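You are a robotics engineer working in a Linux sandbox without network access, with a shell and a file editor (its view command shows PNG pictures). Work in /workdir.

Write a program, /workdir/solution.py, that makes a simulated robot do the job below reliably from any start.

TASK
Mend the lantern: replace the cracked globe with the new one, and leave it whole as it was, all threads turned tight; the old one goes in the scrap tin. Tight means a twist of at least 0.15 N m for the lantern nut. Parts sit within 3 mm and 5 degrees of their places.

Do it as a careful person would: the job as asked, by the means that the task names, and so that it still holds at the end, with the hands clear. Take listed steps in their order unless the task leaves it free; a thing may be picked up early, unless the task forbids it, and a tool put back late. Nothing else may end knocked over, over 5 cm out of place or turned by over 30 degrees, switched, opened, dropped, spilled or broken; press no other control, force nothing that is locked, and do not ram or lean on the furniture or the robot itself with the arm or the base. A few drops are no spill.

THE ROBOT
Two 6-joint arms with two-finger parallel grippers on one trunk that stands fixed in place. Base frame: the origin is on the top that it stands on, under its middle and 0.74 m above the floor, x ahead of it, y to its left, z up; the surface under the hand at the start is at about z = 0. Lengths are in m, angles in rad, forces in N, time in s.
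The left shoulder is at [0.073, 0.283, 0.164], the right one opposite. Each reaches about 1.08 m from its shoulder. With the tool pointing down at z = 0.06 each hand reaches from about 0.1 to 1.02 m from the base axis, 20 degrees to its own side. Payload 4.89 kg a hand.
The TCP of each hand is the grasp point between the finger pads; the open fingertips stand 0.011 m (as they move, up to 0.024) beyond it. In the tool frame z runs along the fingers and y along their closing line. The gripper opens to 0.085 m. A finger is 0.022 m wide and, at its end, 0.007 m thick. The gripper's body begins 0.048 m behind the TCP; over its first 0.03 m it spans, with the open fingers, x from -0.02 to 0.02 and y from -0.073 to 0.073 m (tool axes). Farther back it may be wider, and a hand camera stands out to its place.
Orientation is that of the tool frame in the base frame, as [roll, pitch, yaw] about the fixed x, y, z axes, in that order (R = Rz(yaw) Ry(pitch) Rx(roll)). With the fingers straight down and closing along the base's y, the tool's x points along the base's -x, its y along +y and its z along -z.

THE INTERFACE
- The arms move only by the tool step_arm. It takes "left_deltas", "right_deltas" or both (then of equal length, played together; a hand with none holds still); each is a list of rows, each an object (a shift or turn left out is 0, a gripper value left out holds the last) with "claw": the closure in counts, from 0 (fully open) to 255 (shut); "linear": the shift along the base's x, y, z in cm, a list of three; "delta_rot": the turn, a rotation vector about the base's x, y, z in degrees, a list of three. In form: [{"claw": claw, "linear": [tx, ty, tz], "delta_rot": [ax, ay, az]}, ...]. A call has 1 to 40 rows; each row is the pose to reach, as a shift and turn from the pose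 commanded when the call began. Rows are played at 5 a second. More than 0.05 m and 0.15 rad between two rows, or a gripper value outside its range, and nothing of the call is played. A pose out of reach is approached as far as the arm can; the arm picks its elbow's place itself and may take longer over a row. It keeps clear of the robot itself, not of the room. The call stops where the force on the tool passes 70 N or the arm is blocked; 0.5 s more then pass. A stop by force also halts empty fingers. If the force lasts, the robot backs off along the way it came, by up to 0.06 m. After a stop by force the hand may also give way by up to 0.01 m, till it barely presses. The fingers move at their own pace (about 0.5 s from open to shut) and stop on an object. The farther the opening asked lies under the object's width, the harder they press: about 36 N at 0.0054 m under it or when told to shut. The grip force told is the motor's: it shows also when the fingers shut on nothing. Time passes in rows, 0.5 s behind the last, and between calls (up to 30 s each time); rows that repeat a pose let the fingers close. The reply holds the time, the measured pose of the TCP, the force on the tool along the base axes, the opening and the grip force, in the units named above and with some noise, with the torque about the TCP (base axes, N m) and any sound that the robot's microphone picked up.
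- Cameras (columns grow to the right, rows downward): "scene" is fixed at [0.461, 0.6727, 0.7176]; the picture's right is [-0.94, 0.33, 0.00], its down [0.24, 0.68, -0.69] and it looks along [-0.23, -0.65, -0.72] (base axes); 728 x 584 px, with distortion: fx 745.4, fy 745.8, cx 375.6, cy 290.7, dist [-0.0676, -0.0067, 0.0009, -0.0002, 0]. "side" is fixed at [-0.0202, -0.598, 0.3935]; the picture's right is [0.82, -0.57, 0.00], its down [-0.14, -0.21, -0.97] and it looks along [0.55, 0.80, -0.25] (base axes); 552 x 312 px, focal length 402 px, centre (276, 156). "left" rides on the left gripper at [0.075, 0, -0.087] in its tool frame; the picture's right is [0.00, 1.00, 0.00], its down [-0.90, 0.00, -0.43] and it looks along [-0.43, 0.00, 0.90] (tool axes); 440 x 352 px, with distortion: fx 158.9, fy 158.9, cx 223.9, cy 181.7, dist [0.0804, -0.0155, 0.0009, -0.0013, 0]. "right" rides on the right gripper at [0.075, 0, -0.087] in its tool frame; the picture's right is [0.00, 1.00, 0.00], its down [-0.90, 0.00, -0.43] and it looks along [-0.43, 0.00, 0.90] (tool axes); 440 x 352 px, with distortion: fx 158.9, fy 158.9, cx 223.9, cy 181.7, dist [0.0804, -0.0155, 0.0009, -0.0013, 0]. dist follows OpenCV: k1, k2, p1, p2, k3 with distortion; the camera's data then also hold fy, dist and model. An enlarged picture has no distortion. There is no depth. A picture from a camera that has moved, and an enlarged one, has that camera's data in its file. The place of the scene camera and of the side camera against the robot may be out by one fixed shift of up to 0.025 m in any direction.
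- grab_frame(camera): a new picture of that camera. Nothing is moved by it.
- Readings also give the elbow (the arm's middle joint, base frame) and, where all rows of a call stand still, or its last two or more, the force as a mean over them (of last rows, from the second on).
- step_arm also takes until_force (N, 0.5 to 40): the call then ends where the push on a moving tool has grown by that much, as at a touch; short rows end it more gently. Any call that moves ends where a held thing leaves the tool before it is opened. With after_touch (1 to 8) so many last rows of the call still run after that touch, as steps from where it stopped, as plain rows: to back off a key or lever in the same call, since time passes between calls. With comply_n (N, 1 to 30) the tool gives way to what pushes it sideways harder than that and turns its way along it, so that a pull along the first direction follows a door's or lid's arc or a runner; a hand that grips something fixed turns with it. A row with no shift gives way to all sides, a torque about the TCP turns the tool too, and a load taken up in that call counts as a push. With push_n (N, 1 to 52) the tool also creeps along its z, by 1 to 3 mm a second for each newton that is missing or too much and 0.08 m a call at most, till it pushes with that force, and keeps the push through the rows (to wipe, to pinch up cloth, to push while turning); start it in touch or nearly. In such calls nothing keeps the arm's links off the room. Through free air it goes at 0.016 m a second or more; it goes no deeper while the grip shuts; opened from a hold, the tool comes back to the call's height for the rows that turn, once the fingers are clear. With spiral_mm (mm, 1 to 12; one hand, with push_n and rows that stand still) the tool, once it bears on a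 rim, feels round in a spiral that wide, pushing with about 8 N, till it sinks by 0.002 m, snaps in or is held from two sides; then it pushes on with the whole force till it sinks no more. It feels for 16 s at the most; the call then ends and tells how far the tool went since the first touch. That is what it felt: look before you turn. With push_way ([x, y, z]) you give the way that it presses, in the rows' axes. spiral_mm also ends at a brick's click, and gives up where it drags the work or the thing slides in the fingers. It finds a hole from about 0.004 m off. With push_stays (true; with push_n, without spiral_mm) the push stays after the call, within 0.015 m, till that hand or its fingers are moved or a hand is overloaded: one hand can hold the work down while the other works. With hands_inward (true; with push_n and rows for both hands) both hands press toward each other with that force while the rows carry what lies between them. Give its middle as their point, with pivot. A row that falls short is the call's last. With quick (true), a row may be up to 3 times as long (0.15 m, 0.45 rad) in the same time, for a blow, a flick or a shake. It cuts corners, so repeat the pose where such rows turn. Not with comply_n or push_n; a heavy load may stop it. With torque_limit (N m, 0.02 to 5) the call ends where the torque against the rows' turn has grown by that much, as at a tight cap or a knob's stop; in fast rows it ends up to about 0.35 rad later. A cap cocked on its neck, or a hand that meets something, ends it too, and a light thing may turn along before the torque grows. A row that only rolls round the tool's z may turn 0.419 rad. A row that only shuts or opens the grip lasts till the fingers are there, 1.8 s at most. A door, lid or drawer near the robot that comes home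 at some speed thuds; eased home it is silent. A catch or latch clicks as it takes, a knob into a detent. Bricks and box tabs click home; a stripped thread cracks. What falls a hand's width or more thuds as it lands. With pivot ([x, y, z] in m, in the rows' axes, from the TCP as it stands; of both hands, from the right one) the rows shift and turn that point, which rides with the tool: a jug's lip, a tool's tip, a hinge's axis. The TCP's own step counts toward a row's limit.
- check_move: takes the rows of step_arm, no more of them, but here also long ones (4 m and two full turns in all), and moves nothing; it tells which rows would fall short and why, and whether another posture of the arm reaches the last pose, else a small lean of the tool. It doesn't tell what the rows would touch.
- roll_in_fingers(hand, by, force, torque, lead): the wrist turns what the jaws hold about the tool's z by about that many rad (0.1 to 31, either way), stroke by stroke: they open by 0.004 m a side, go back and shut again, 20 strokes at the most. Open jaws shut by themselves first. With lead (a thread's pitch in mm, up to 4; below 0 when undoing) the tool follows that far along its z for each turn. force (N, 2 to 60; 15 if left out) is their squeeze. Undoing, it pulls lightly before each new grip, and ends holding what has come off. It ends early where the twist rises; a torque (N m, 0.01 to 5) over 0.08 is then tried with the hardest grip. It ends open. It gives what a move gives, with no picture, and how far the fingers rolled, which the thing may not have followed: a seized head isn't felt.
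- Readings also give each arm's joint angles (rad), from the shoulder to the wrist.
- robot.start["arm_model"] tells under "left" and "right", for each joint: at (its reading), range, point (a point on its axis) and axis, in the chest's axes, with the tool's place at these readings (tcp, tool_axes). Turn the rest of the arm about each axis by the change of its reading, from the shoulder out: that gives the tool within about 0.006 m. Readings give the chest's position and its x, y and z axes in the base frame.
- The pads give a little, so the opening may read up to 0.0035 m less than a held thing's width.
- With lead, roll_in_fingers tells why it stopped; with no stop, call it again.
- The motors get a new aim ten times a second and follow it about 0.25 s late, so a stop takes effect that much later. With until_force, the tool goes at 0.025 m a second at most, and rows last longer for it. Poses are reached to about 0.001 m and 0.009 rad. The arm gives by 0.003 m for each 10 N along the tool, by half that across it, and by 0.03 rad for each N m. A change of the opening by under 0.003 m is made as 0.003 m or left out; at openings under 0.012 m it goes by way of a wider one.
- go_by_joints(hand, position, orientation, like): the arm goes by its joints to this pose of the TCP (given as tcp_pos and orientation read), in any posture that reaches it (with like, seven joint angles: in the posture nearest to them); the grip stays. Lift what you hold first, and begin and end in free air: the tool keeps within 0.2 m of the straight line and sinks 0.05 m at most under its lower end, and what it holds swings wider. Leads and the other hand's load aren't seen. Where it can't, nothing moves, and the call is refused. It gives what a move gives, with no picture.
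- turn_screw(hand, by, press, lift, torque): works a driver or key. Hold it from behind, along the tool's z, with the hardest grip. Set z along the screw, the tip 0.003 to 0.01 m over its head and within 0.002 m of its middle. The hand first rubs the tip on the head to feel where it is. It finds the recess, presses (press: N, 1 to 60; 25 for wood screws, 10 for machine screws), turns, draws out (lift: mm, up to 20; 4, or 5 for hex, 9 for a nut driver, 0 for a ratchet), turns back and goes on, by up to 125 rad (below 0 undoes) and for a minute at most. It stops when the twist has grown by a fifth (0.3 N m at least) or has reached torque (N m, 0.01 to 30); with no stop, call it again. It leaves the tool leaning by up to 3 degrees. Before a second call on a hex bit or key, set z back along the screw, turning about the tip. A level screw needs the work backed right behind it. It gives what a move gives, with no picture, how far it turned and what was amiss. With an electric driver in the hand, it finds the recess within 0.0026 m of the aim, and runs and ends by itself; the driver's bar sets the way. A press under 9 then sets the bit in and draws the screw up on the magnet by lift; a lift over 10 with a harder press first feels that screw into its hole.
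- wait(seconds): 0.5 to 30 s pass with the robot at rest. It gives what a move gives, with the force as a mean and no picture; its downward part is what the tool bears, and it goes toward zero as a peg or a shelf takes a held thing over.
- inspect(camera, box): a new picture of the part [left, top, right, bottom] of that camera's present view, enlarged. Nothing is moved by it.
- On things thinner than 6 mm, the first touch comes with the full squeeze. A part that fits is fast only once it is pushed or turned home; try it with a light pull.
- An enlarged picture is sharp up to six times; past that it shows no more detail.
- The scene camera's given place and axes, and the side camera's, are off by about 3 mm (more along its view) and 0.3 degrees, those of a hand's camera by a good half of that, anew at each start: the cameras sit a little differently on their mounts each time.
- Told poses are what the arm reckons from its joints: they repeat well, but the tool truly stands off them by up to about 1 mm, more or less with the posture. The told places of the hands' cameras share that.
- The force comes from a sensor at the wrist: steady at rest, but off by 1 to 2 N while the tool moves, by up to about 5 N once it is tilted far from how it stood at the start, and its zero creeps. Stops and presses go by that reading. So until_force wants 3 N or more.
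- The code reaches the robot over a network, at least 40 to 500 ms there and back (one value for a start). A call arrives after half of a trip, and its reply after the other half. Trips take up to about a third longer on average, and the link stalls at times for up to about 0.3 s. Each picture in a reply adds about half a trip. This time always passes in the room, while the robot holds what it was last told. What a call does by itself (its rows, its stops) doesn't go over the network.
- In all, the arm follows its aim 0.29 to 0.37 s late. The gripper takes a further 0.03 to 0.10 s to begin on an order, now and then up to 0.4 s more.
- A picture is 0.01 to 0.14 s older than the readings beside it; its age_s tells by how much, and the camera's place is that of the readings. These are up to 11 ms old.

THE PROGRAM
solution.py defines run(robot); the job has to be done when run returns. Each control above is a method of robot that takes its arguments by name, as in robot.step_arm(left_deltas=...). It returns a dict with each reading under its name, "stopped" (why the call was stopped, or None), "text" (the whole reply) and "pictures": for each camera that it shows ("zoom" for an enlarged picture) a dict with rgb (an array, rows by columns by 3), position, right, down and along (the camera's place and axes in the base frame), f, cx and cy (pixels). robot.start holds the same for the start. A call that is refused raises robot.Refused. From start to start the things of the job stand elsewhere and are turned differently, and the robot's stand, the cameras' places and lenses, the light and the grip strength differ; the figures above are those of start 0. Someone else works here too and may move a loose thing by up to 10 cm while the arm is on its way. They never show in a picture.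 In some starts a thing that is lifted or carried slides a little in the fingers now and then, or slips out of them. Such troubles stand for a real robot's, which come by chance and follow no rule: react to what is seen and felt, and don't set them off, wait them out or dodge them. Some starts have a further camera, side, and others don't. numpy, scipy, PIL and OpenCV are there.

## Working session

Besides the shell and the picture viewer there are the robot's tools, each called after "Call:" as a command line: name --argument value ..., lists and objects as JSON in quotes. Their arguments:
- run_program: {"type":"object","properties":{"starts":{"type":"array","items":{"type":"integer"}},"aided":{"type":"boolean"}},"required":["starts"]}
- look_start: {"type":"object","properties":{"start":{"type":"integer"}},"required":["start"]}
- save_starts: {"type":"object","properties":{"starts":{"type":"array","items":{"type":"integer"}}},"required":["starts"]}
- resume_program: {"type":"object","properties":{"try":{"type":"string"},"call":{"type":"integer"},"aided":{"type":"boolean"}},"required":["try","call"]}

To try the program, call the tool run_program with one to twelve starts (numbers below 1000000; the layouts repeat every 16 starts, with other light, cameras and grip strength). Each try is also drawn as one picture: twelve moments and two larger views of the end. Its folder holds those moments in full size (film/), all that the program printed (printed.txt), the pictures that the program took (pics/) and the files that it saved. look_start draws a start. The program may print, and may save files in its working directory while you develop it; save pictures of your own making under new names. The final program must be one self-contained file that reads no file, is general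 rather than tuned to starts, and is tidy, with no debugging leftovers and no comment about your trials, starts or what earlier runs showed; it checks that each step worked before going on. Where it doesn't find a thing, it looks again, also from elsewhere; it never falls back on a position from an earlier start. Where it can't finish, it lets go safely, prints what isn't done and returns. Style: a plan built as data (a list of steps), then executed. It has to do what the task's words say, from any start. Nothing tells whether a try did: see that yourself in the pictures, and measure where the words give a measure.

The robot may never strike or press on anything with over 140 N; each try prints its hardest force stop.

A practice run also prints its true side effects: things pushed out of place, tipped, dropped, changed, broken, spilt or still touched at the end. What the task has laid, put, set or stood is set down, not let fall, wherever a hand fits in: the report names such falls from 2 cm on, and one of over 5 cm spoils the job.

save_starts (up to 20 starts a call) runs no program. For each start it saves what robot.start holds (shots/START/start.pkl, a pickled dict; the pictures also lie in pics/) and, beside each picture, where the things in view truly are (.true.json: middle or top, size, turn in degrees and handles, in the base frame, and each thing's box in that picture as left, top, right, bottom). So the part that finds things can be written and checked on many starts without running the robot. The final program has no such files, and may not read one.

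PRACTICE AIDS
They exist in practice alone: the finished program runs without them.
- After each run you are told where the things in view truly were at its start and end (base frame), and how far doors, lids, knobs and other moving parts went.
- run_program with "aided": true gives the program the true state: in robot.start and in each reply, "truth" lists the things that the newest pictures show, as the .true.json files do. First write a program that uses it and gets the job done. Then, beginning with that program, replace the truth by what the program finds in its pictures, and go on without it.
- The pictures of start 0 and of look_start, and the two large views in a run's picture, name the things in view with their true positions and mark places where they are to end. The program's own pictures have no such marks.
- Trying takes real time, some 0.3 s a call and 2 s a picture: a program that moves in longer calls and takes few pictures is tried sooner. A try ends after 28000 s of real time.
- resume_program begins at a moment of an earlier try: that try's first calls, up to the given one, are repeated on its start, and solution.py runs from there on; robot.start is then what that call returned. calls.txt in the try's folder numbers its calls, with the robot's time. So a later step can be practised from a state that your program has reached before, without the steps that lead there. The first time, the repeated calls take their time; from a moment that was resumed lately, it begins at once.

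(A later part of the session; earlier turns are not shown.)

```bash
            apart = [view.on_level(pixel, NUT_TIGHT)[:2] - unknown[6:].reshape(2, 2)[number] for view, number, pixel in seen]
            return np.concatenate([unknown[:3] / 0.002, unknown[3:6] / 0.003, np.ravel(apart) / 0.00015])

        start = np.concatenate([np.zeros(6), *(nut.pose.position[:2] for nut in self.nuts)])
        fit = least_squares(misfit, start, x_scale=0.001, loss="soft_l1")
        if len(seen) < 8 or np.sqrt(np.mean(fit.fun[6:] ** 2)) > 3:
            self.search(self.lantern)
            raise Setback("the views of the nuts don't agree")
        self.hand.mount_error = fit.x[:6]
        first, second = fit.x[6:].reshape(2, 2)
        self.note(self.lantern, upright(at_height((first + second) / 2, 0.0), heading(first - second)))

    # ------------------------------------------------------------ picking up

    def grasp_pose(self, part):
        position = part.pose.position + part.grip.rise * UP
        if part.place == ON_LANTERN:
            return upright(position, easy_yaw(self.lantern.pose.yaw + part.grip.turn))
        return self.roomy_pose(part, position)

    def reach_for(self, part):
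        """Brings the open fingers round a part."""
        for _ in range(3):
            grasp = self.grasp_pose(part)
            self.hand.travel(grasp.raised(HOVER))
            self.hand.grip(part.grip.opening)
            if self.spot(part, self.look_at(part)):
                break
            self.search(part)
        else:
            raise Setback(f"the {part.name} isn't where it seemed to be")
        yaw = grasp.yaw + wrap(part.pose.yaw + part.grip.turn - grasp.yaw, 180) * (part.shape is HOOD)
        grasp = upright(part.pose.position + part.grip.rise * UP, yaw)
        self.hand.move(grasp.raised(HOVER - 0.01))
        if self.hand.feel(grasp):
            raise Setback(f"the fingers met something on their way to the {part.name}")
        self.centre_on(part, yaw)

    def centre_on(self, part, yaw):
        """With the open fingers round a part, measures it closely and puts them just right."""
        view = self.look_at(part, 0.008)
        if not self.spot(part, view, 0.006):
            raise Setback(f"the {part.name} isn't between the fingers")
        if part.shape is NUT and part.place == ON_LANTERN:
            part.pose, _ = refine(view, NUT, part.pose, ANY_HEIGHT)
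            part.seat = Pose(at_height(part.seat.position, part.pose.position[2]), part.seat.rotation)
        self.hand.settle(upright(part.pose.position + part.grip.rise * UP, yaw))

    def close_on(self, part):
        self.hand.grip(part.grip.squeeze)
        if not self.hand.holds(part.grip.width):
            raise Setback(f"the fingers didn't take the {part.name}")
        part.pose, _ = refine(self.look_at(part, 0.008), part.shape, part.pose)
        self.held, self.in_hand = part, self.hand.pose.inverse() * part.pose

    def lift(self, part):
        if self.hand.feel(self.hand.pose.raised(part.grip.entry + 0.008), pace=0.002):
            self.held = None
            raise Setback(f"the {part.name} is stuck")
        part.place = IN_HAND
        self.hand.rise()

    def pick_up(self, part):
        if self.held is not part:
            self.reach_for(part)
            self.close_on(part)
            self.lift(part)

    def check_grip(self):
        """Measures how the held part lies in the fingers; tells whether it has slid."""
        part, hand = self.held, self.hand.pose
        expected = hand * self.in_hand
        view = self.hand.look(expected.position, part.shape.size + 0.012)
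        pads, found = hand.apply([0, 0, -0.012]), []
        for pitch in range(-20, 21, 4):
            swing = Rotation.from_rotvec(hand.rotation.apply([0, pitch, 0]), degrees=True)
            guess = Pose(pads + swing.apply(expected.position - pads), swing * expected.rotation)
            found += [refine(view, part.shape, pose, (0.004, 0.002, 0.004, 1, 5), axes=hand.rotation)
                      for pose, _ in sightings(view, part.shape, guess, 0.014, 15 if part.shape is NUT else 5, count=1)]
        pose, likeness = max(found, key=lambda sighting: sighting[1], default=(None, 0))
        if not self.hand.holds(part.grip.width) or likeness < 0.8 * part.shape.likeness:
            raise Setback(f"the {part.name} doesn't lie in the fingers as it should")
        slid = np.linalg.norm(pose.position - expected.position) > 0.0015 or (expected.inverse() * pose).tilt > 2
        if not slid:
            pose, _ = refine(view, part.shape, expected)
        self.in_hand = hand.inverse() * pose
        return slid

    # ------------------------------------------------------------ setting down

    def delivery_pose(self, target, yaw):
        """The hand's pose, near a yaw, that brings the held part upright to a target."""
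        axis = self.in_hand.rotation.apply(UP)
        righting = Rotation.align_vectors([UP], [axis])[0]
        if self.held.shape is HOOD:
            yaw += wrap(target.yaw - yaw - Pose(axis, righting * self.in_hand.rotation).yaw, 180)
        rotation = spin(yaw) * righting
        return Pose(target.position - rotation.apply(self.in_hand.position), rotation)

    def set_down(self, target, yaw, entry=0.0):
        """Lowers the held part until it bears on its target, and lets go."""
        part, gap = self.held, entry + 0.005
        self.check_grip()
        self.hand.travel(Pose(at_height(self.delivery_pose(target, yaw).position, self.hand.pose.position[2]),
                              self.delivery_pose(target, yaw).rotation))
        if self.hand.feel(self.delivery_pose(target, yaw).raised(gap)):
            raise Setback(f"the {part.name} met something on its way down")
        self.check_grip()
        goal = self.delivery_pose(target, yaw)
        self.hand.settle(goal.raised(gap))
        touched = self.hand.feel(goal.raised(-0.008), pace=0.0015)
        if entry and self.hand.pose.position[2] - goal.position[2] > 0.003:
            self.hand.play([{}] * 2, push_n=8, spiral_mm=3)
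        if not touched or self.hand.pose.position[2] - goal.position[2] > 0.003:
            raise Setback(f"the {part.name} didn't come to rest at the right height")
        part.pose = upright(target.position, (self.hand.pose * self.in_hand).yaw)
        self.hand.grip(part.grip.opening)
        self.held = None
        self.hand.feel(self.hand.pose.raised(HOVER))

    def confirm(self, part, within):
        """Sees that a part stands where it was put."""
        view, wanted = self.look_at(part), part.pose
        if not self.spot(part, view):
            raise Setback(f"the {part.name} isn't where it was put")
        pose, _ = refine(view, part.shape, part.pose, ANY_HEIGHT)
        if flat_distance(part.pose.position, wanted.position) > within or abs(pose.position[2] - wanted.position[2]) > 0.004:
            raise Setback(f"the {part.name} doesn't sit right")

    def put_aside(self, part):
        """Sets a part down on a free place of the board."""
        self.pick_up(part)
        for _ in range(3):
            goal = self.parking_pose(part)
            self.hand.travel(Pose(at_height(goal.position, CARRY_HEIGHT), goal.rotation))
            view = self.hand.look(goal.position, 0.2)
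            for thing in self.standing(self.lantern):
                if not self.spot(thing, view):
                    self.spot(thing, view, 0.11, 180)
            bulk = hand_bulk(part.grip.opening) + self.carried_bulk(part)
            if self.room(bulk, goal.position[None], goal.yaw, part)[0] > 0.004:
                break
        else:
            raise Setback("the board has no free place")
        self.set_down(upright(goal.position - part.grip.rise * UP, goal.yaw - part.grip.turn), goal.yaw)
        part.place = ON_BOARD
        self.confirm(part, 0.01)

    def look_before(self, thing, target, yaw):
        """With a part in the hand, measures the thing that it goes to; target gives the place on that thing."""
        for _ in range(3):
            self.hand.travel(upright(at_height(target(), CARRY_HEIGHT) + spin(yaw()).apply([0.025, 0, 0]), yaw()))
            if self.spot(thing, self.look_at(thing)):
                return
            self.search(thing)
        raise Setback(f"the {thing.name} isn't where it seemed to be")

    def discard(self, part):
        """Stands a part in the scrap tin."""
        self.pick_up(part)

        def middle():
            return at_height(self.tin.pose.position, TIN_FLOOR + part.shape.depth)

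        def yaw():
            return self.roomy_pose(part, middle() + part.grip.rise * UP).yaw

        self.look_before(self.tin, middle, yaw)
        self.set_down(upright(middle()), yaw())
        part.place = IN_TIN
        self.confirm(part, 0.02)

    def fit(self, part):
        """Sets a part into its seat on the lantern."""
        self.pick_up(part)
        if part.shape is NUT:
            part.seat = upright(at_height(part.seat.position, NUT_LOOSE))

        def seat():
            return self.lantern.pose.apply(part.seat.position)

        def yaw():
            return easy_yaw(self.lantern.pose.yaw + part.grip.turn)

        self.look_before(self.lantern, seat, yaw)
        target = self.lantern.pose * part.seat
        if part.shape is NUT:
            self.hand.move(upright(at_height(seat(), 0.228), yaw()))
            rod = Thing("rod", ROD, ON_LANTERN, pose=upright(at_height(seat(), ROD_TIP)))
            if not self.spot(rod, self.look_at(rod), 0.0025):
                raise Setback("the rod's tip isn't in sight")
            target = upright(at_height(rod.pose.position, NUT_LOOSE))
        self.set_down(target, yaw(), part.grip.entry)
        part.place = ON_LANTERN
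        self.confirm(part, 0.003)

    # ------------------------------------------------------------ threads

    def wind(self, nut, way, **options):
        """Four strokes on the nut between the fingers, 1 to undo it and -1 to do it up; tells whether it went hard."""
        yaw = self.lantern.pose.yaw - way * STROKE / 2
        self.hand.move(upright(self.hand.pose.position, yaw))
        self.centre_on(nut, yaw)
        turns = [{"delta_rot": [0, 0, angle]} for angle in np.linspace(0, way * STROKE, 5)]
        stroke = [{"claw": claw(0.024)}, *turns[1:], {**turns[-1], "claw": claw(nut.grip.opening)}, *turns[-2::-1]]
        return self.hand.play(4 * stroke, **options)

    def unscrew(self, nut):
        """Unscrews a nut and lifts it off its rod."""
        if nut.place != ON_LANTERN:
            return
        self.reach_for(nut)
        for _ in range(12):
            self.wind(nut, 1)
            if nut.pose.position[2] > NUT_LOOSE - 0.0008:
                break
        else:
            raise Setback(f"the {nut.name} doesn't come up")
        self.hand.move(upright(self.hand.pose.position, self.lantern.pose.yaw))
        self.centre_on(nut, self.lantern.pose.yaw)
        self.close_on(nut)
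        self.lift(nut)

    def screw_down(self, nut):
        """Runs a nut down its thread until it meets the hood."""
        self.reach_for(nut)
        for _ in range(14):
            if self.wind(nut, -1, torque_limit=0.12):
                break
        self.hand.grip(nut.grip.opening)
        self.centre_on(nut, self.hand.pose.yaw)
        if nut.pose.position[2] > NUT_TIGHT + 0.0015:
            raise Setback(f"the {nut.name} isn't down on the hood")

    def tighten(self, nut):
        """Turns a nut on in small steps until the wrist feels the twist that is wanted."""
        self.reach_for(nut)
        most = 0.0
        for _ in range(4):
            self.hand.move(upright(self.hand.pose.position, self.lantern.pose.yaw + STROKE / 2))
            self.centre_on(nut, self.hand.pose.yaw)
            idle = self.hand.read("moment")[2]
            self.hand.grip(0.0)
            for _ in range(30):
                self.hand.play([{"delta_rot": [0, 0, -2.5]}] * 3)
                most = max(most, self.hand.read("moment")[2] - idle)
                if most >= TWIST:
                    break
            self.hand.grip(nut.grip.opening)
            if most >= 1.3 * TIGHT:
                self.hand.move(upright(self.hand.pose.position, self.lantern.pose.yaw))
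                print(f"The {nut.name} took a twist of {most:.2f} N m.")
                return
        raise Setback(f"the {nut.name} took a twist of only {most:.2f} N m")

    # ------------------------------------------------------------ ending, and going on after a setback

    def withdraw(self):
        self.hand.rise(SURVEY_HEIGHT)

    def recover(self):
        """Brings the hand clear, with the held part if it still has it."""
        self.hand.play([{}])
        if self.held and not self.hand.holds(self.held.grip.width):
            lost, self.held = self.held, None
            if lost.place == IN_HAND:
                lost.place = ON_BOARD
                lost.pose = upright(at_height(self.hand.pose.position, BOARD_TOP + lost.shape.depth), lost.pose.yaw)
        if not self.held:
            self.hand.grip(min(FULL_OPENING, self.hand.read("grip_width") + 0.012))
        self.hand.rise()

    def carry_out(self, step):
        """Does a step of the plan, several times if need be; tells whether it is done."""
        for _ in range(TRIES):
            try:
                step.action(self, *(self.parts[name] for name in step.parts))
                return True
            except Setback as setback:
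                print(f"Trying to {step.what}: {setback}.")
                self.recover()
        return False
E
cat > src/f_plan.py <<'E'


# ---------------------------------------------------------------- the plan

@dataclass(frozen=True)
class Step:
    what: str
    action: Callable
    parts: tuple = ()


PLAN = [
    Step("find the things", Job.survey),
    Step("calibrate the hand's camera", Job.calibrate),
    Step("unscrew the first nut", Job.unscrew, ("first nut",)),
    Step("put the first nut aside", Job.put_aside, ("first nut",)),
    Step("unscrew the second nut", Job.unscrew, ("second nut",)),
    Step("put the second nut aside", Job.put_aside, ("second nut",)),
    Step("put the hood aside", Job.put_aside, ("hood",)),
    Step("put the cracked globe in the tin", Job.discard, ("cracked globe",)),
    Step("seat the new globe", Job.fit, ("new globe",)),
    Step("put the hood back", Job.fit, ("hood",)),
    Step("set the first nut on its rod", Job.fit, ("first nut",)),
    Step("screw the first nut down", Job.screw_down, ("first nut",)),
    Step("set the second nut on its rod", Job.fit, ("second nut",)),
    Step("screw the second nut down", Job.screw_down, ("second nut",)),
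    Step("tighten the first nut", Job.tighten, ("first nut",)),
    Step("tighten the second nut", Job.tighten, ("second nut",)),
    Step("take the hand away", Job.withdraw),
]


def run(robot):
    job = Job(robot)
    for number, step in enumerate(PLAN):
        if not job.carry_out(step):
            print("Not done: " + "; ".join(step.what for step in PLAN[number:]) + ".")
            return
    print("The lantern is mended.")
E
cat > src/z_dev.py <<'E'


# ================================================================ development wrapper (not part of the final file)
import pickle, sys, time, builtins, traceback
np.set_printoptions(precision=4, suppress=True, linewidth=200)
_log = open("log.txt", "w", buffering=1)
_state = {"truth": {}, "calls": 0, "job": None, "t": 0}
def _say(*a): builtins.print(f"[{_state['calls']:4d} {_state['t']:6.1f}]", *a, file=_log)
def print(*a):
    _say("PRINT", *a); builtins.print(f"[{_state['calls']}]", *a)
def _f(x):
    if isinstance(x, Pose): return f"({x.position} y{x.yaw:.1f} t{x.tilt:.1f})"
    if isinstance(x, Thing): return x.name
    if isinstance(x, (float, np.floating)): return f"{x:.4f}"
    if isinstance(x, (View,)) or callable(x): return "."
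    if isinstance(x, tuple): return "(" + ",".join(map(_f, x)) + ")"
    return str(x)
class _Robot:
    def __init__(s, r): s.r = r; s.start = r.start; s.Refused = r.Refused
    def __getattr__(s, name):
        def call(**kw):
            out = getattr(s.r, name)(**kw); _state["calls"] += 1; _state["t"] = out.get("t", _state["t"])
            if name == "step_arm" and "left_deltas" in kw:
                opt = {k: v for k, v in kw.items() if "deltas" not in k}
                extra = [x for x in out["text"].split("\n") if not x.startswith(("left", "right", "chest", "t:", "stopped"))]
                _say("   arm", len(kw["left_deltas"]), opt or "", out["left_tcp_pos"], "yaw %.1f" % Pose(0, Rotation.from_euler("xyz", out["left_orientation"]) * FINGERS_DOWN).yaw,
                     "F", out["left_wrist_force"], "Mz", out["left_moment"][2], "w", out["left_grip_width"], "g", out["left_gripper_force"], (out["stopped"] or "")[:90], extra or "")
            if name == "check_move": _say("   check", out["text"][:150])
            if name == "inspect":
                _state["pics"] = _state.get("pics", 0) + 1; _say("   picture", _state["pics"], kw["box"])
            for t in out.get("truth") or []:
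                if "centre" in t and t["name"] not in ("lantern leaflet",):
                    key = (t["name"], tuple(t["centre"]), t["yaw"], t["tilt"])
                    if key not in _state["truth"]: _state["truth"][key] = 1; _say("      TRUE", t["name"], t["centre"], "yaw", t["yaw"], "tilt", t["tilt"], t["foot_top_z"])
            return out
        return call
def _trace(cls, name, after=None):
    fn = getattr(cls, name)
    def w(self, *a, **k):
        out = fn(self, *a, **k); _say(" ", name, *map(_f, a), "->", _f(out), after(self, *a) if after else ""); return out
    setattr(cls, name, w)
_trace(Job, "spot", lambda s, t, *a: _f(t.pose) + " " + str(_state.pop("q", "")))
_trace(Job, "check_grip", lambda s: _f(s.in_hand))
_trace(Job, "close_on", lambda s, p: _f(s.in_hand))
_trace(Job, "centre_on", lambda s, p, y: _f(p.pose))
for _n in ("parking_pose", "roomy_pose", "search", "confirm", "set_down"): _trace(Job, _n)
_sightings = sightings
def sightings(*a, **k):
    out = _sightings(*a, **k); _state["q"] = [round(q, 2) for _, q in out[:3]]; return out
_carry = Job.carry_out
def _carry_out(self, step):
    _say("STEP", step.what, "cpu %.0f" % time.process_time())
    pickle.dump(dict(calls=_state["calls"], mount=self.hand.mount_error, board=self.board and (self.board.pose.position, self.board.pose.yaw, self.board.half),
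                     things={t.name: (t.place, t.pose and (t.pose.position, t.pose.rotation), t.seat and t.seat.position) for t in (self.lantern, self.tin, *self.parts.values())},
                     held=self.held and (self.held.name, self.in_hand.position, self.in_hand.rotation)), open(f"state_{PLAN.index(step):02d}.pkl", "wb"))
    ok = _carry(self, step)
    if step.action.__name__ == "survey" and self.board: _say("  board", _f(self.board.pose), self.board.half, "globe", _f(self.parts["new globe"].pose), "tin", _f(self.tin.pose))
    if step.action.__name__ == "calibrate": _say("  mount", self.hand.mount_error * 1000, _f(self.lantern.pose))
    return ok
Job.carry_out = _carry_out
_least = least_squares
def least_squares(*a, **k):
    out = _least(*a, **k); _say("  residuals", np.round(out.fun, 1)); return out
_run = run
def run(robot):
    try: _run(_Robot(robot))
    except Exception: _say(traceback.format_exc()); raise
    builtins.print("sim time", _state["t"], "calls", _state["calls"], "pictures", _state.get("pics"), "cpu %.0f" % time.process_time())
E
cat > build.sh <<'E'
#!/bin/sh
cd /workdir
cat src/a_head.py src/b_vision.py src/c_shapes.py src/d_hand.py src/e_job.py src/f_plan.py > final.py
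if [ "$1" = final ]; then cp final.py solution.py; else cat final.py src/z_dev.py $1 > solution.py; fi
python3 -c "import solution" && rm -f log.txt; wc -l solution.py
E
chmod +x build.sh; ./build.sh
python3 - <<'E'
exec(open('/workdir/t_lib.py').read())
for i in (0,1,2,3,4,5,7,8):
    d=L('survey',f'009_start{i}'); v=View(d['pic'],np.zeros(6)); T=truth(i); c=lambda n:[(t['centre'],t['yaw']) for t in T if t['name']==n]
    b=Board([v],c('lantern tank')[0][0]); print(i,b.pose.position,round(b.pose.yaw,1),b.half,c('lantern work board'))
E
```

```text
1106 solution.py
0 [0.3045 0.1141 0.012 ] 1.4 [0.1298 0.3099] [([0.307, 0.112, 0.006], -89.0)]
1 [0.3467 0.0383 0.012 ] -2.9 [0.1294 0.3082] [([0.35, 0.038, 0.006], -93.0)]
2 [0.3088 0.0632 0.012 ] -1.7 [0.1293 0.3076] []
3 [0.3539 0.1473 0.012 ] -3.2 [0.1294 0.3091] [([0.355, 0.144, 0.006], -93.0)]
4 [ 0.3081 -0.0106  0.012 ] 0.6 [0.131 0.289] [([0.307, -0.031, 0.006], -90.0)]
5 [0.3649 0.2021 0.012 ] -0.6 [0.1299 0.31  ] []
7 [0.3043 0.1051 0.012 ] -2.3 [0.13   0.3095] [([0.304, 0.103, 0.006], -92.0)]
8 [0.3619 0.0006 0.012 ] 0.5 [0.1294 0.3075] [([0.362, 0.002, 0.006], -90.0)]
```

Call:
run_program --starts '[0,3]' --aided true

```text
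start 0: the program crashed; ended at 2 s after 1 calls; force stops 0; side effects: none; picture: runs/010_start0/film.png
truly, at the start (base frame, m): lantern tank middle [0.344, 0.1, 0.086], turned -87.0 degrees; globe middle [0.353, 0.223, 0.057], turned -146.0 degrees; lantern hood middle [0.344, 0.1, 0.17], turned -87.0 degrees; lantern nut middle [0.341, 0.148, 0.155], turned -87.0 degrees; lantern nut middle [0.346, 0.052, 0.155], turned -87.0 degrees; cracked globe middle [0.344, 0.1, 0.097], turned -87.0 degrees; scrap tin top [0.331, -0.097, 0.016], turned -89.0 degrees; lantern leaflet middle [0.586, 0.045, 0.133], turned -94.0 degrees; left sixth garden window middle [0.83, -0.118, 0.229], turned to 0.0 degrees (shut 0.0, open 70.0); right fifth garden window middle [0.83, 0.468, 0.229], turned to 0.0 degrees (shut 0.0, open 70.0); scrap tin middle [0.331, -0.097, 0.025], turned -89.0 degrees; lantern work board middle [0.307, 0.112, 0.006], turned -89.0 degrees
truly, at the end (base frame, m): lantern tank middle [0.344, 0.1, 0.086], turned -87.0 degrees; globe middle [0.353, 0.223, 0.057], turned -146.0 degrees; lantern hood middle [0.344, 0.1, 0.17], turned -87.0 degrees; lantern nut middle [0.341, 0.148, 0.155], turned -87.0 degrees; lantern nut middle [0.346, 0.052, 0.155], turned -87.0 degrees; cracked globe middle [0.344, 0.1, 0.097], turned -87.0 degrees; scrap tin top [0.331, -0.097, 0.016], turned -89.0 degrees; left sixth garden window middle [0.83, -0.118, 0.229], turned to 0.0 degrees (shut 0.0, open 70.0); lantern leaflet middle [0.586, 0.045, 0.133], turned -94.0 degrees; right fifth garden window middle [0.83, 0.468, 0.229], turned to 0.0 degrees (shut 0.0, open 70.0); scrap tin middle [0.331, -0.097, 0.025], turned -89.0 degrees
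truly, parts that move: left sixth garden window turns from 0 (shut) to 70 (open) degrees: 0 at the start, 0 to 0 on the way, 0 at the end; right fifth garden window turns from 0 (shut) to 70 (open) degrees: 0 at the start, 0 to 0 on the way, 0 at the end
Traceback (most recent call last):
  File "solution.py", line 1104, in run
    try: _run(_Robot(robot))
         ~~~~^^^^^^^^^^^^^^^
  File "solution.py", line 1035, in run
    if not job.carry_out(step):
           ~~~~~~~~~~~~~^^^^^^
  File "solution.py", line 1094, in _carry_out
    ok = _carry(self, step)
  File "solution.py", line 994, in carry_out
    step.action(self, *(self.parts[name] for name in step.parts))
    ~~~~~~~~~~~^^^^^^^^^^^^^^^^^^^^^^^^^^^^^^^^^^^^^^^^^^^^^^^^^^
  File "solution.py", line 679, in survey
    hand.rise(SURVEY_HEIGHT)
    ~~~~~~~~~^^^^^^^^^^^^^^^
  File "solution.py", line 474, in rise
    self.move(Pose(at_height(pose.position, height), pose.rotation), pace=0.015)
    ~~~~~~~~~^^^^^^^^^^^^^^^^^^^^^^^^^^^^^^^^^^^^^^^^^^^^^^^^^^^^^^^^^^^^^^^^^^^
  File "solution.py", line 457, in move
    return self.play([{"linear": list(share * shift), "delta_rot": list(share * turn)} for share in shares], **options)
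           ~~~~~~~~~^^^^^^^^^^^^^^^^^^^^^^^^^^^^^^^^^^^^^^^^^^^^^^^^^^^^^^^^^^^^^^^^^^^^^^^^^^^^^^^^^^^^^^^^^^^^^^^^^^^
  File "solution.py", line 447, in play
    self.reading = self.robot.step_arm(**{f"{self.side}_deltas": rows}, **options)
                   ~~~~~~~~~~~~~~~~~~~^^^^^^^^^^^^^^^^^^^^^^^^^^^^^^^^^^^^^^^^^^^^
  File "solution.py", line 1071, in call
    key = (t["name"], tuple(t["centre"]), t["yaw"], t["tilt"])
                                          ~^^^^^^^
KeyError: 'yaw'

start 3: the program crashed; ended at 4 s after 1 calls; force stops 0; side effects: none; picture: runs/010_start3/film.png
truly, at the start (base frame, m): lantern tank middle [0.387, 0.216, 0.086], turned -105.0 degrees; globe middle [0.457, 0.345, 0.057], turned 139.0 degrees; lantern hood middle [0.387, 0.216, 0.17], turned -105.0 degrees; lantern nut middle [0.4, 0.262, 0.155], turned -105.0 degrees; lantern nut middle [0.375, 0.169, 0.155], turned -105.0 degrees; cracked globe middle [0.387, 0.216, 0.097], turned -105.0 degrees; scrap tin top [0.352, 0.014, 0.016], turned -14.0 degrees; lantern leaflet middle [0.646, 0.052, 0.133], turned -91.0 degrees; scrap tin middle [0.352, 0.014, 0.025], turned -14.0 degrees; lantern work board middle [0.355, 0.144, 0.006], turned -93.0 degrees; left sixth garden window middle [0.88, -0.068, 0.229], turned to 0.0 degrees (shut 0.0, open 70.0)
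truly, at the end (base frame, m): lantern tank middle [0.387, 0.216, 0.086], turned -105.0 degrees; globe middle [0.457, 0.345, 0.057], turned 139.0 degrees; lantern hood middle [0.387, 0.216, 0.17], turned -105.0 degrees; lantern nut middle [0.4, 0.262, 0.155], turned -105.0 degrees; lantern nut middle [0.375, 0.169, 0.155], turned -105.0 degrees; cracked globe middle [0.387, 0.216, 0.097], turned -105.0 degrees; scrap tin top [0.352, 0.014, 0.016], turned -14.0 degrees; right sixth garden window middle [0.88, -0.582, 0.229], turned to 0.0 degrees (shut 0.0, open 70.0)
truly, parts that move: left sixth garden window turns from 0 (shut) to 70 (open) degrees: 0 at the start, 0 to 0 on the way, 0 at the end; right sixth garden window turns from 0 (shut) to 70 (open) degrees: 0 at the start, 0 to 0 on the way, 0 at the end
Traceback (most recent call last):
  File "solution.py", line 1104, in run
    try: _run(_Robot(robot))
         ~~~~^^^^^^^^^^^^^^^
  File "solution.py", line 1035, in run
    if not job.carry_out(step):
           ~~~~~~~~~~~~~^^^^^^
  File "solution.py", line 1094, in _carry_out
    ok = _carry(self, step)
  File "solution.py", line 994, in carry_out
    step.action(self, *(self.parts[name] for name in step.parts))
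    ~~~~~~~~~~~^^^^^^^^^^^^^^^^^^^^^^^^^^^^^^^^^^^^^^^^^^^^^^^^^^
  File "solution.py", line 680, in survey
    self.spare_hand.move(upright([0.5, -0.45, SURVEY_HEIGHT]))
    ~~~~~~~~~~~~~~~~~~~~^^^^^^^^^^^^^^^^^^^^^^^^^^^^^^^^^^^^^^
  File "solution.py", line 457, in move
    return self.play([{"linear": list(share * shift), "delta_rot": list(share * turn)} for share in shares], **options)
           ~~~~~~~~~^^^^^^^^^^^^^^^^^^^^^^^^^^^^^^^^^^^^^^^^^^^^^^^^^^^^^^^^^^^^^^^^^^^^^^^^^^^^^^^^^^^^^^^^^^^^^^^^^^^
  File "solution.py", line 447, in play
    self.reading = self.robot.step_arm(**{f"{self.side}_deltas": rows}, **options)
                   ~~~~~~~~~~~~~~~~~~~^^^^^^^^^^^^^^^^^^^^^^^^^^^^^^^^^^^^^^^^^^^^
  File "solution.py", line 1071, in call
    key = (t["name"], tuple(t["centre"]), t["yaw"], t["tilt"])
                                          ~^^^^^^^
KeyError: 'yaw'
```

```bash
cd /workdir && sed -i 's/if "centre" in t and t\["name"\] not in ("lantern leaflet",):/if "centre" in t and "yaw" in t and "tilt" in t and "foot_top_z" in t and t["name"] not in ("lantern leaflet",):/' src/z_dev.py && ./build.sh
```

```text
1106 solution.py
```

Call:
run_program --starts '[0,3]' --aided true

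```text
start 0: the program ran to its end; ended at 1378 s after 527 calls; force stops 0; side effects: none; picture: runs/011_start0/film.png
truly, at the start (base frame, m): lantern tank middle [0.344, 0.1, 0.086], turned -87.0 degrees; globe middle [0.353, 0.223, 0.057], turned -146.0 degrees; lantern hood middle [0.344, 0.1, 0.17], turned -87.0 degrees; lantern nut middle [0.341, 0.148, 0.155], turned -87.0 degrees; lantern nut middle [0.346, 0.052, 0.155], turned -87.0 degrees; cracked globe middle [0.344, 0.1, 0.097], turned -87.0 degrees; scrap tin top [0.331, -0.097, 0.016], turned -89.0 degrees; lantern leaflet middle [0.586, 0.045, 0.133], turned -94.0 degrees; left sixth garden window middle [0.83, -0.118, 0.229], turned to 0.0 degrees (shut 0.0, open 70.0); right fifth garden window middle [0.83, 0.468, 0.229], turned to 0.0 degrees (shut 0.0, open 70.0); scrap tin middle [0.331, -0.097, 0.025], turned -89.0 degrees; lantern work board middle [0.307, 0.112, 0.006], turned -89.0 degrees
truly, at the end (base frame, m): lantern tank middle [0.325, 0.093, 0.086], turned -107.0 degrees; globe middle [0.353, 0.224, 0.057], turned -146.0 degrees; lantern hood middle [0.324, 0.093, 0.17], turned -108.0 degrees; lantern nut middle [0.339, 0.138, 0.155], turned -108.0 degrees; lantern nut middle [0.31, 0.047, 0.162], turned 3.0 degrees; cracked globe middle [0.324, 0.093, 0.097], turned -106.0 degrees; scrap tin top [0.33, -0.097, 0.016], turned -89.0 degrees; lantern work board middle [0.306, 0.113, 0.006], turned -89.0 degrees; scrap tin middle [0.33, -0.097, 0.025], turned -89.0 degrees; lantern leaflet middle [0.586, 0.045, 0.133], turned -94.0 degrees; right sixth garden window middle [0.83, -0.632, 0.229], turned to 0.0 degrees (shut 0.0, open 70.0)
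truly, parts that move: left sixth garden window turns from 0 (shut) to 70 (open) degrees: 0 at the start, 0 to 0 on the way, 0 at the end; right fifth garden window turns from 0 (shut) to 70 (open) degrees: 0 at the start, 0 to 0 on the way, 0 at the end; right sixth garden window turns from 0 (shut) to 70 (open) degrees: 0 at the start, 0 to 0 on the way, 0 at the end
[121] Trying to unscrew the first nut: the first nut doesn't come up.
[200] Trying to unscrew the first nut: the first nut doesn't come up.
[269] Trying to unscrew the first nut: the first nut doesn't come up.
[356] Trying to unscrew the first nut: the first nut doesn't come up.
[436] Trying to unscrew the first nut: the first nut doesn't come up.
[524] Trying to unscrew the first nut: the first nut doesn't come up.
[527] Not done: unscrew the first nut; put the first nut aside; unscrew the second nut; put the second nut aside; put the hood aside; put the cracked globe in the tin; seat the new globe; put the hood back; set the first nut on its rod; screw the first nut down; set the second nut on its rod; screw the second nut down; tighten the first nut; tighten the second nut; take the hand away.
sim time 1378.2 calls 527 pictures 93 cpu 17

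start 3: the program ran to its end; ended at 950 s after 579 calls; force stops 0; side effects: none; picture: runs/011_start3/film.png
truly, at the start (base frame, m): lantern tank middle [0.387, 0.216, 0.086], turned -105.0 degrees; globe middle [0.457, 0.345, 0.057], turned 139.0 degrees; lantern hood middle [0.387, 0.216, 0.17], turned -105.0 degrees; lantern nut middle [0.4, 0.262, 0.155], turned -105.0 degrees; lantern nut middle [0.375, 0.169, 0.155], turned -105.0 degrees; cracked globe middle [0.387, 0.216, 0.097], turned -105.0 degrees; scrap tin top [0.352, 0.014, 0.016], turned -14.0 degrees; lantern leaflet middle [0.646, 0.052, 0.133], turned -91.0 degrees; scrap tin middle [0.352, 0.014, 0.025], turned -14.0 degrees; lantern work board middle [0.355, 0.144, 0.006], turned -93.0 degrees; left sixth garden window middle [0.88, -0.068, 0.229], turned to 0.0 degrees (shut 0.0, open 70.0)
truly, at the end (base frame, m): lantern tank middle [0.391, 0.193, 0.086], turned -112.0 degrees; globe middle [0.391, 0.193, 0.097], turned 101.0 degrees; lantern hood middle [0.392, 0.193, 0.17], turned -112.0 degrees; lantern nut middle [0.413, -0.114, 0.02], turned -113.0 degrees; lantern nut middle [0.373, 0.149, 0.161], turned -124.0 degrees; cracked globe middle [0.352, 0.013, 0.061], turned -42.0 degrees; scrap tin top [0.353, 0.014, 0.016], turned -14.0 degrees; lantern work board middle [0.355, 0.144, 0.006], turned -93.0 degrees; scrap tin middle [0.353, 0.014, 0.025], turned -14.0 degrees; lantern leaflet middle [0.646, 0.052, 0.133], turned -91.0 degrees; right sixth garden window middle [0.88, -0.582, 0.229], turned to 0.0 degrees (shut 0.0, open 70.0)
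truly, parts that move: left sixth garden window turns from 0 (shut) to 70 (open) degrees: 0 at the start, 0 to 0 on the way, 0 at the end; right sixth garden window turns from 0 (shut) to 70 (open) degrees: 0 at the start, 0 to 0 on the way, 0 at the end
[172] Trying to unscrew the second nut: the second nut is stuck.
[211] Trying to put the second nut aside: the second nut didn't come to rest at the right height.
[225] Trying to put the second nut aside: the second nut didn't come to rest at the right height.
[236] Trying to put the second nut aside: the second nut didn't come to rest at the right height.
[249] Trying to put the second nut aside: the second nut didn't come to rest at the right height.
[266] Trying to put the second nut aside: the second nut isn't where it was put.
[360] Trying to put the cracked globe in the tin: the scrap tin isn't where it seemed to be.
[379] Trying to put the cracked globe in the tin: the scrap tin isn't where it seemed to be.
[398] Trying to put the cracked globe in the tin: the scrap tin isn't where it seemed to be.
[496] Trying to set the first nut on its rod: the first nut doesn't sit right.
[512] Trying to set the first nut on its rod: the first nut is stuck.
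[528] Trying to set the first nut on its rod: the first nut is stuck.
[544] Trying to set the first nut on its rod: the first nut is stuck.
[560] Trying to set the first nut on its rod: the first nut is stuck.
[576] Trying to set the first nut on its rod: the first nut is stuck.
[579] Not done: set the first nut on its rod; screw the first nut down; set the second nut on its rod; screw the second nut down; tighten the first nut; tighten the second nut; take the hand away.
sim time 950.3 calls 579 pictures 132 cpu 48
```

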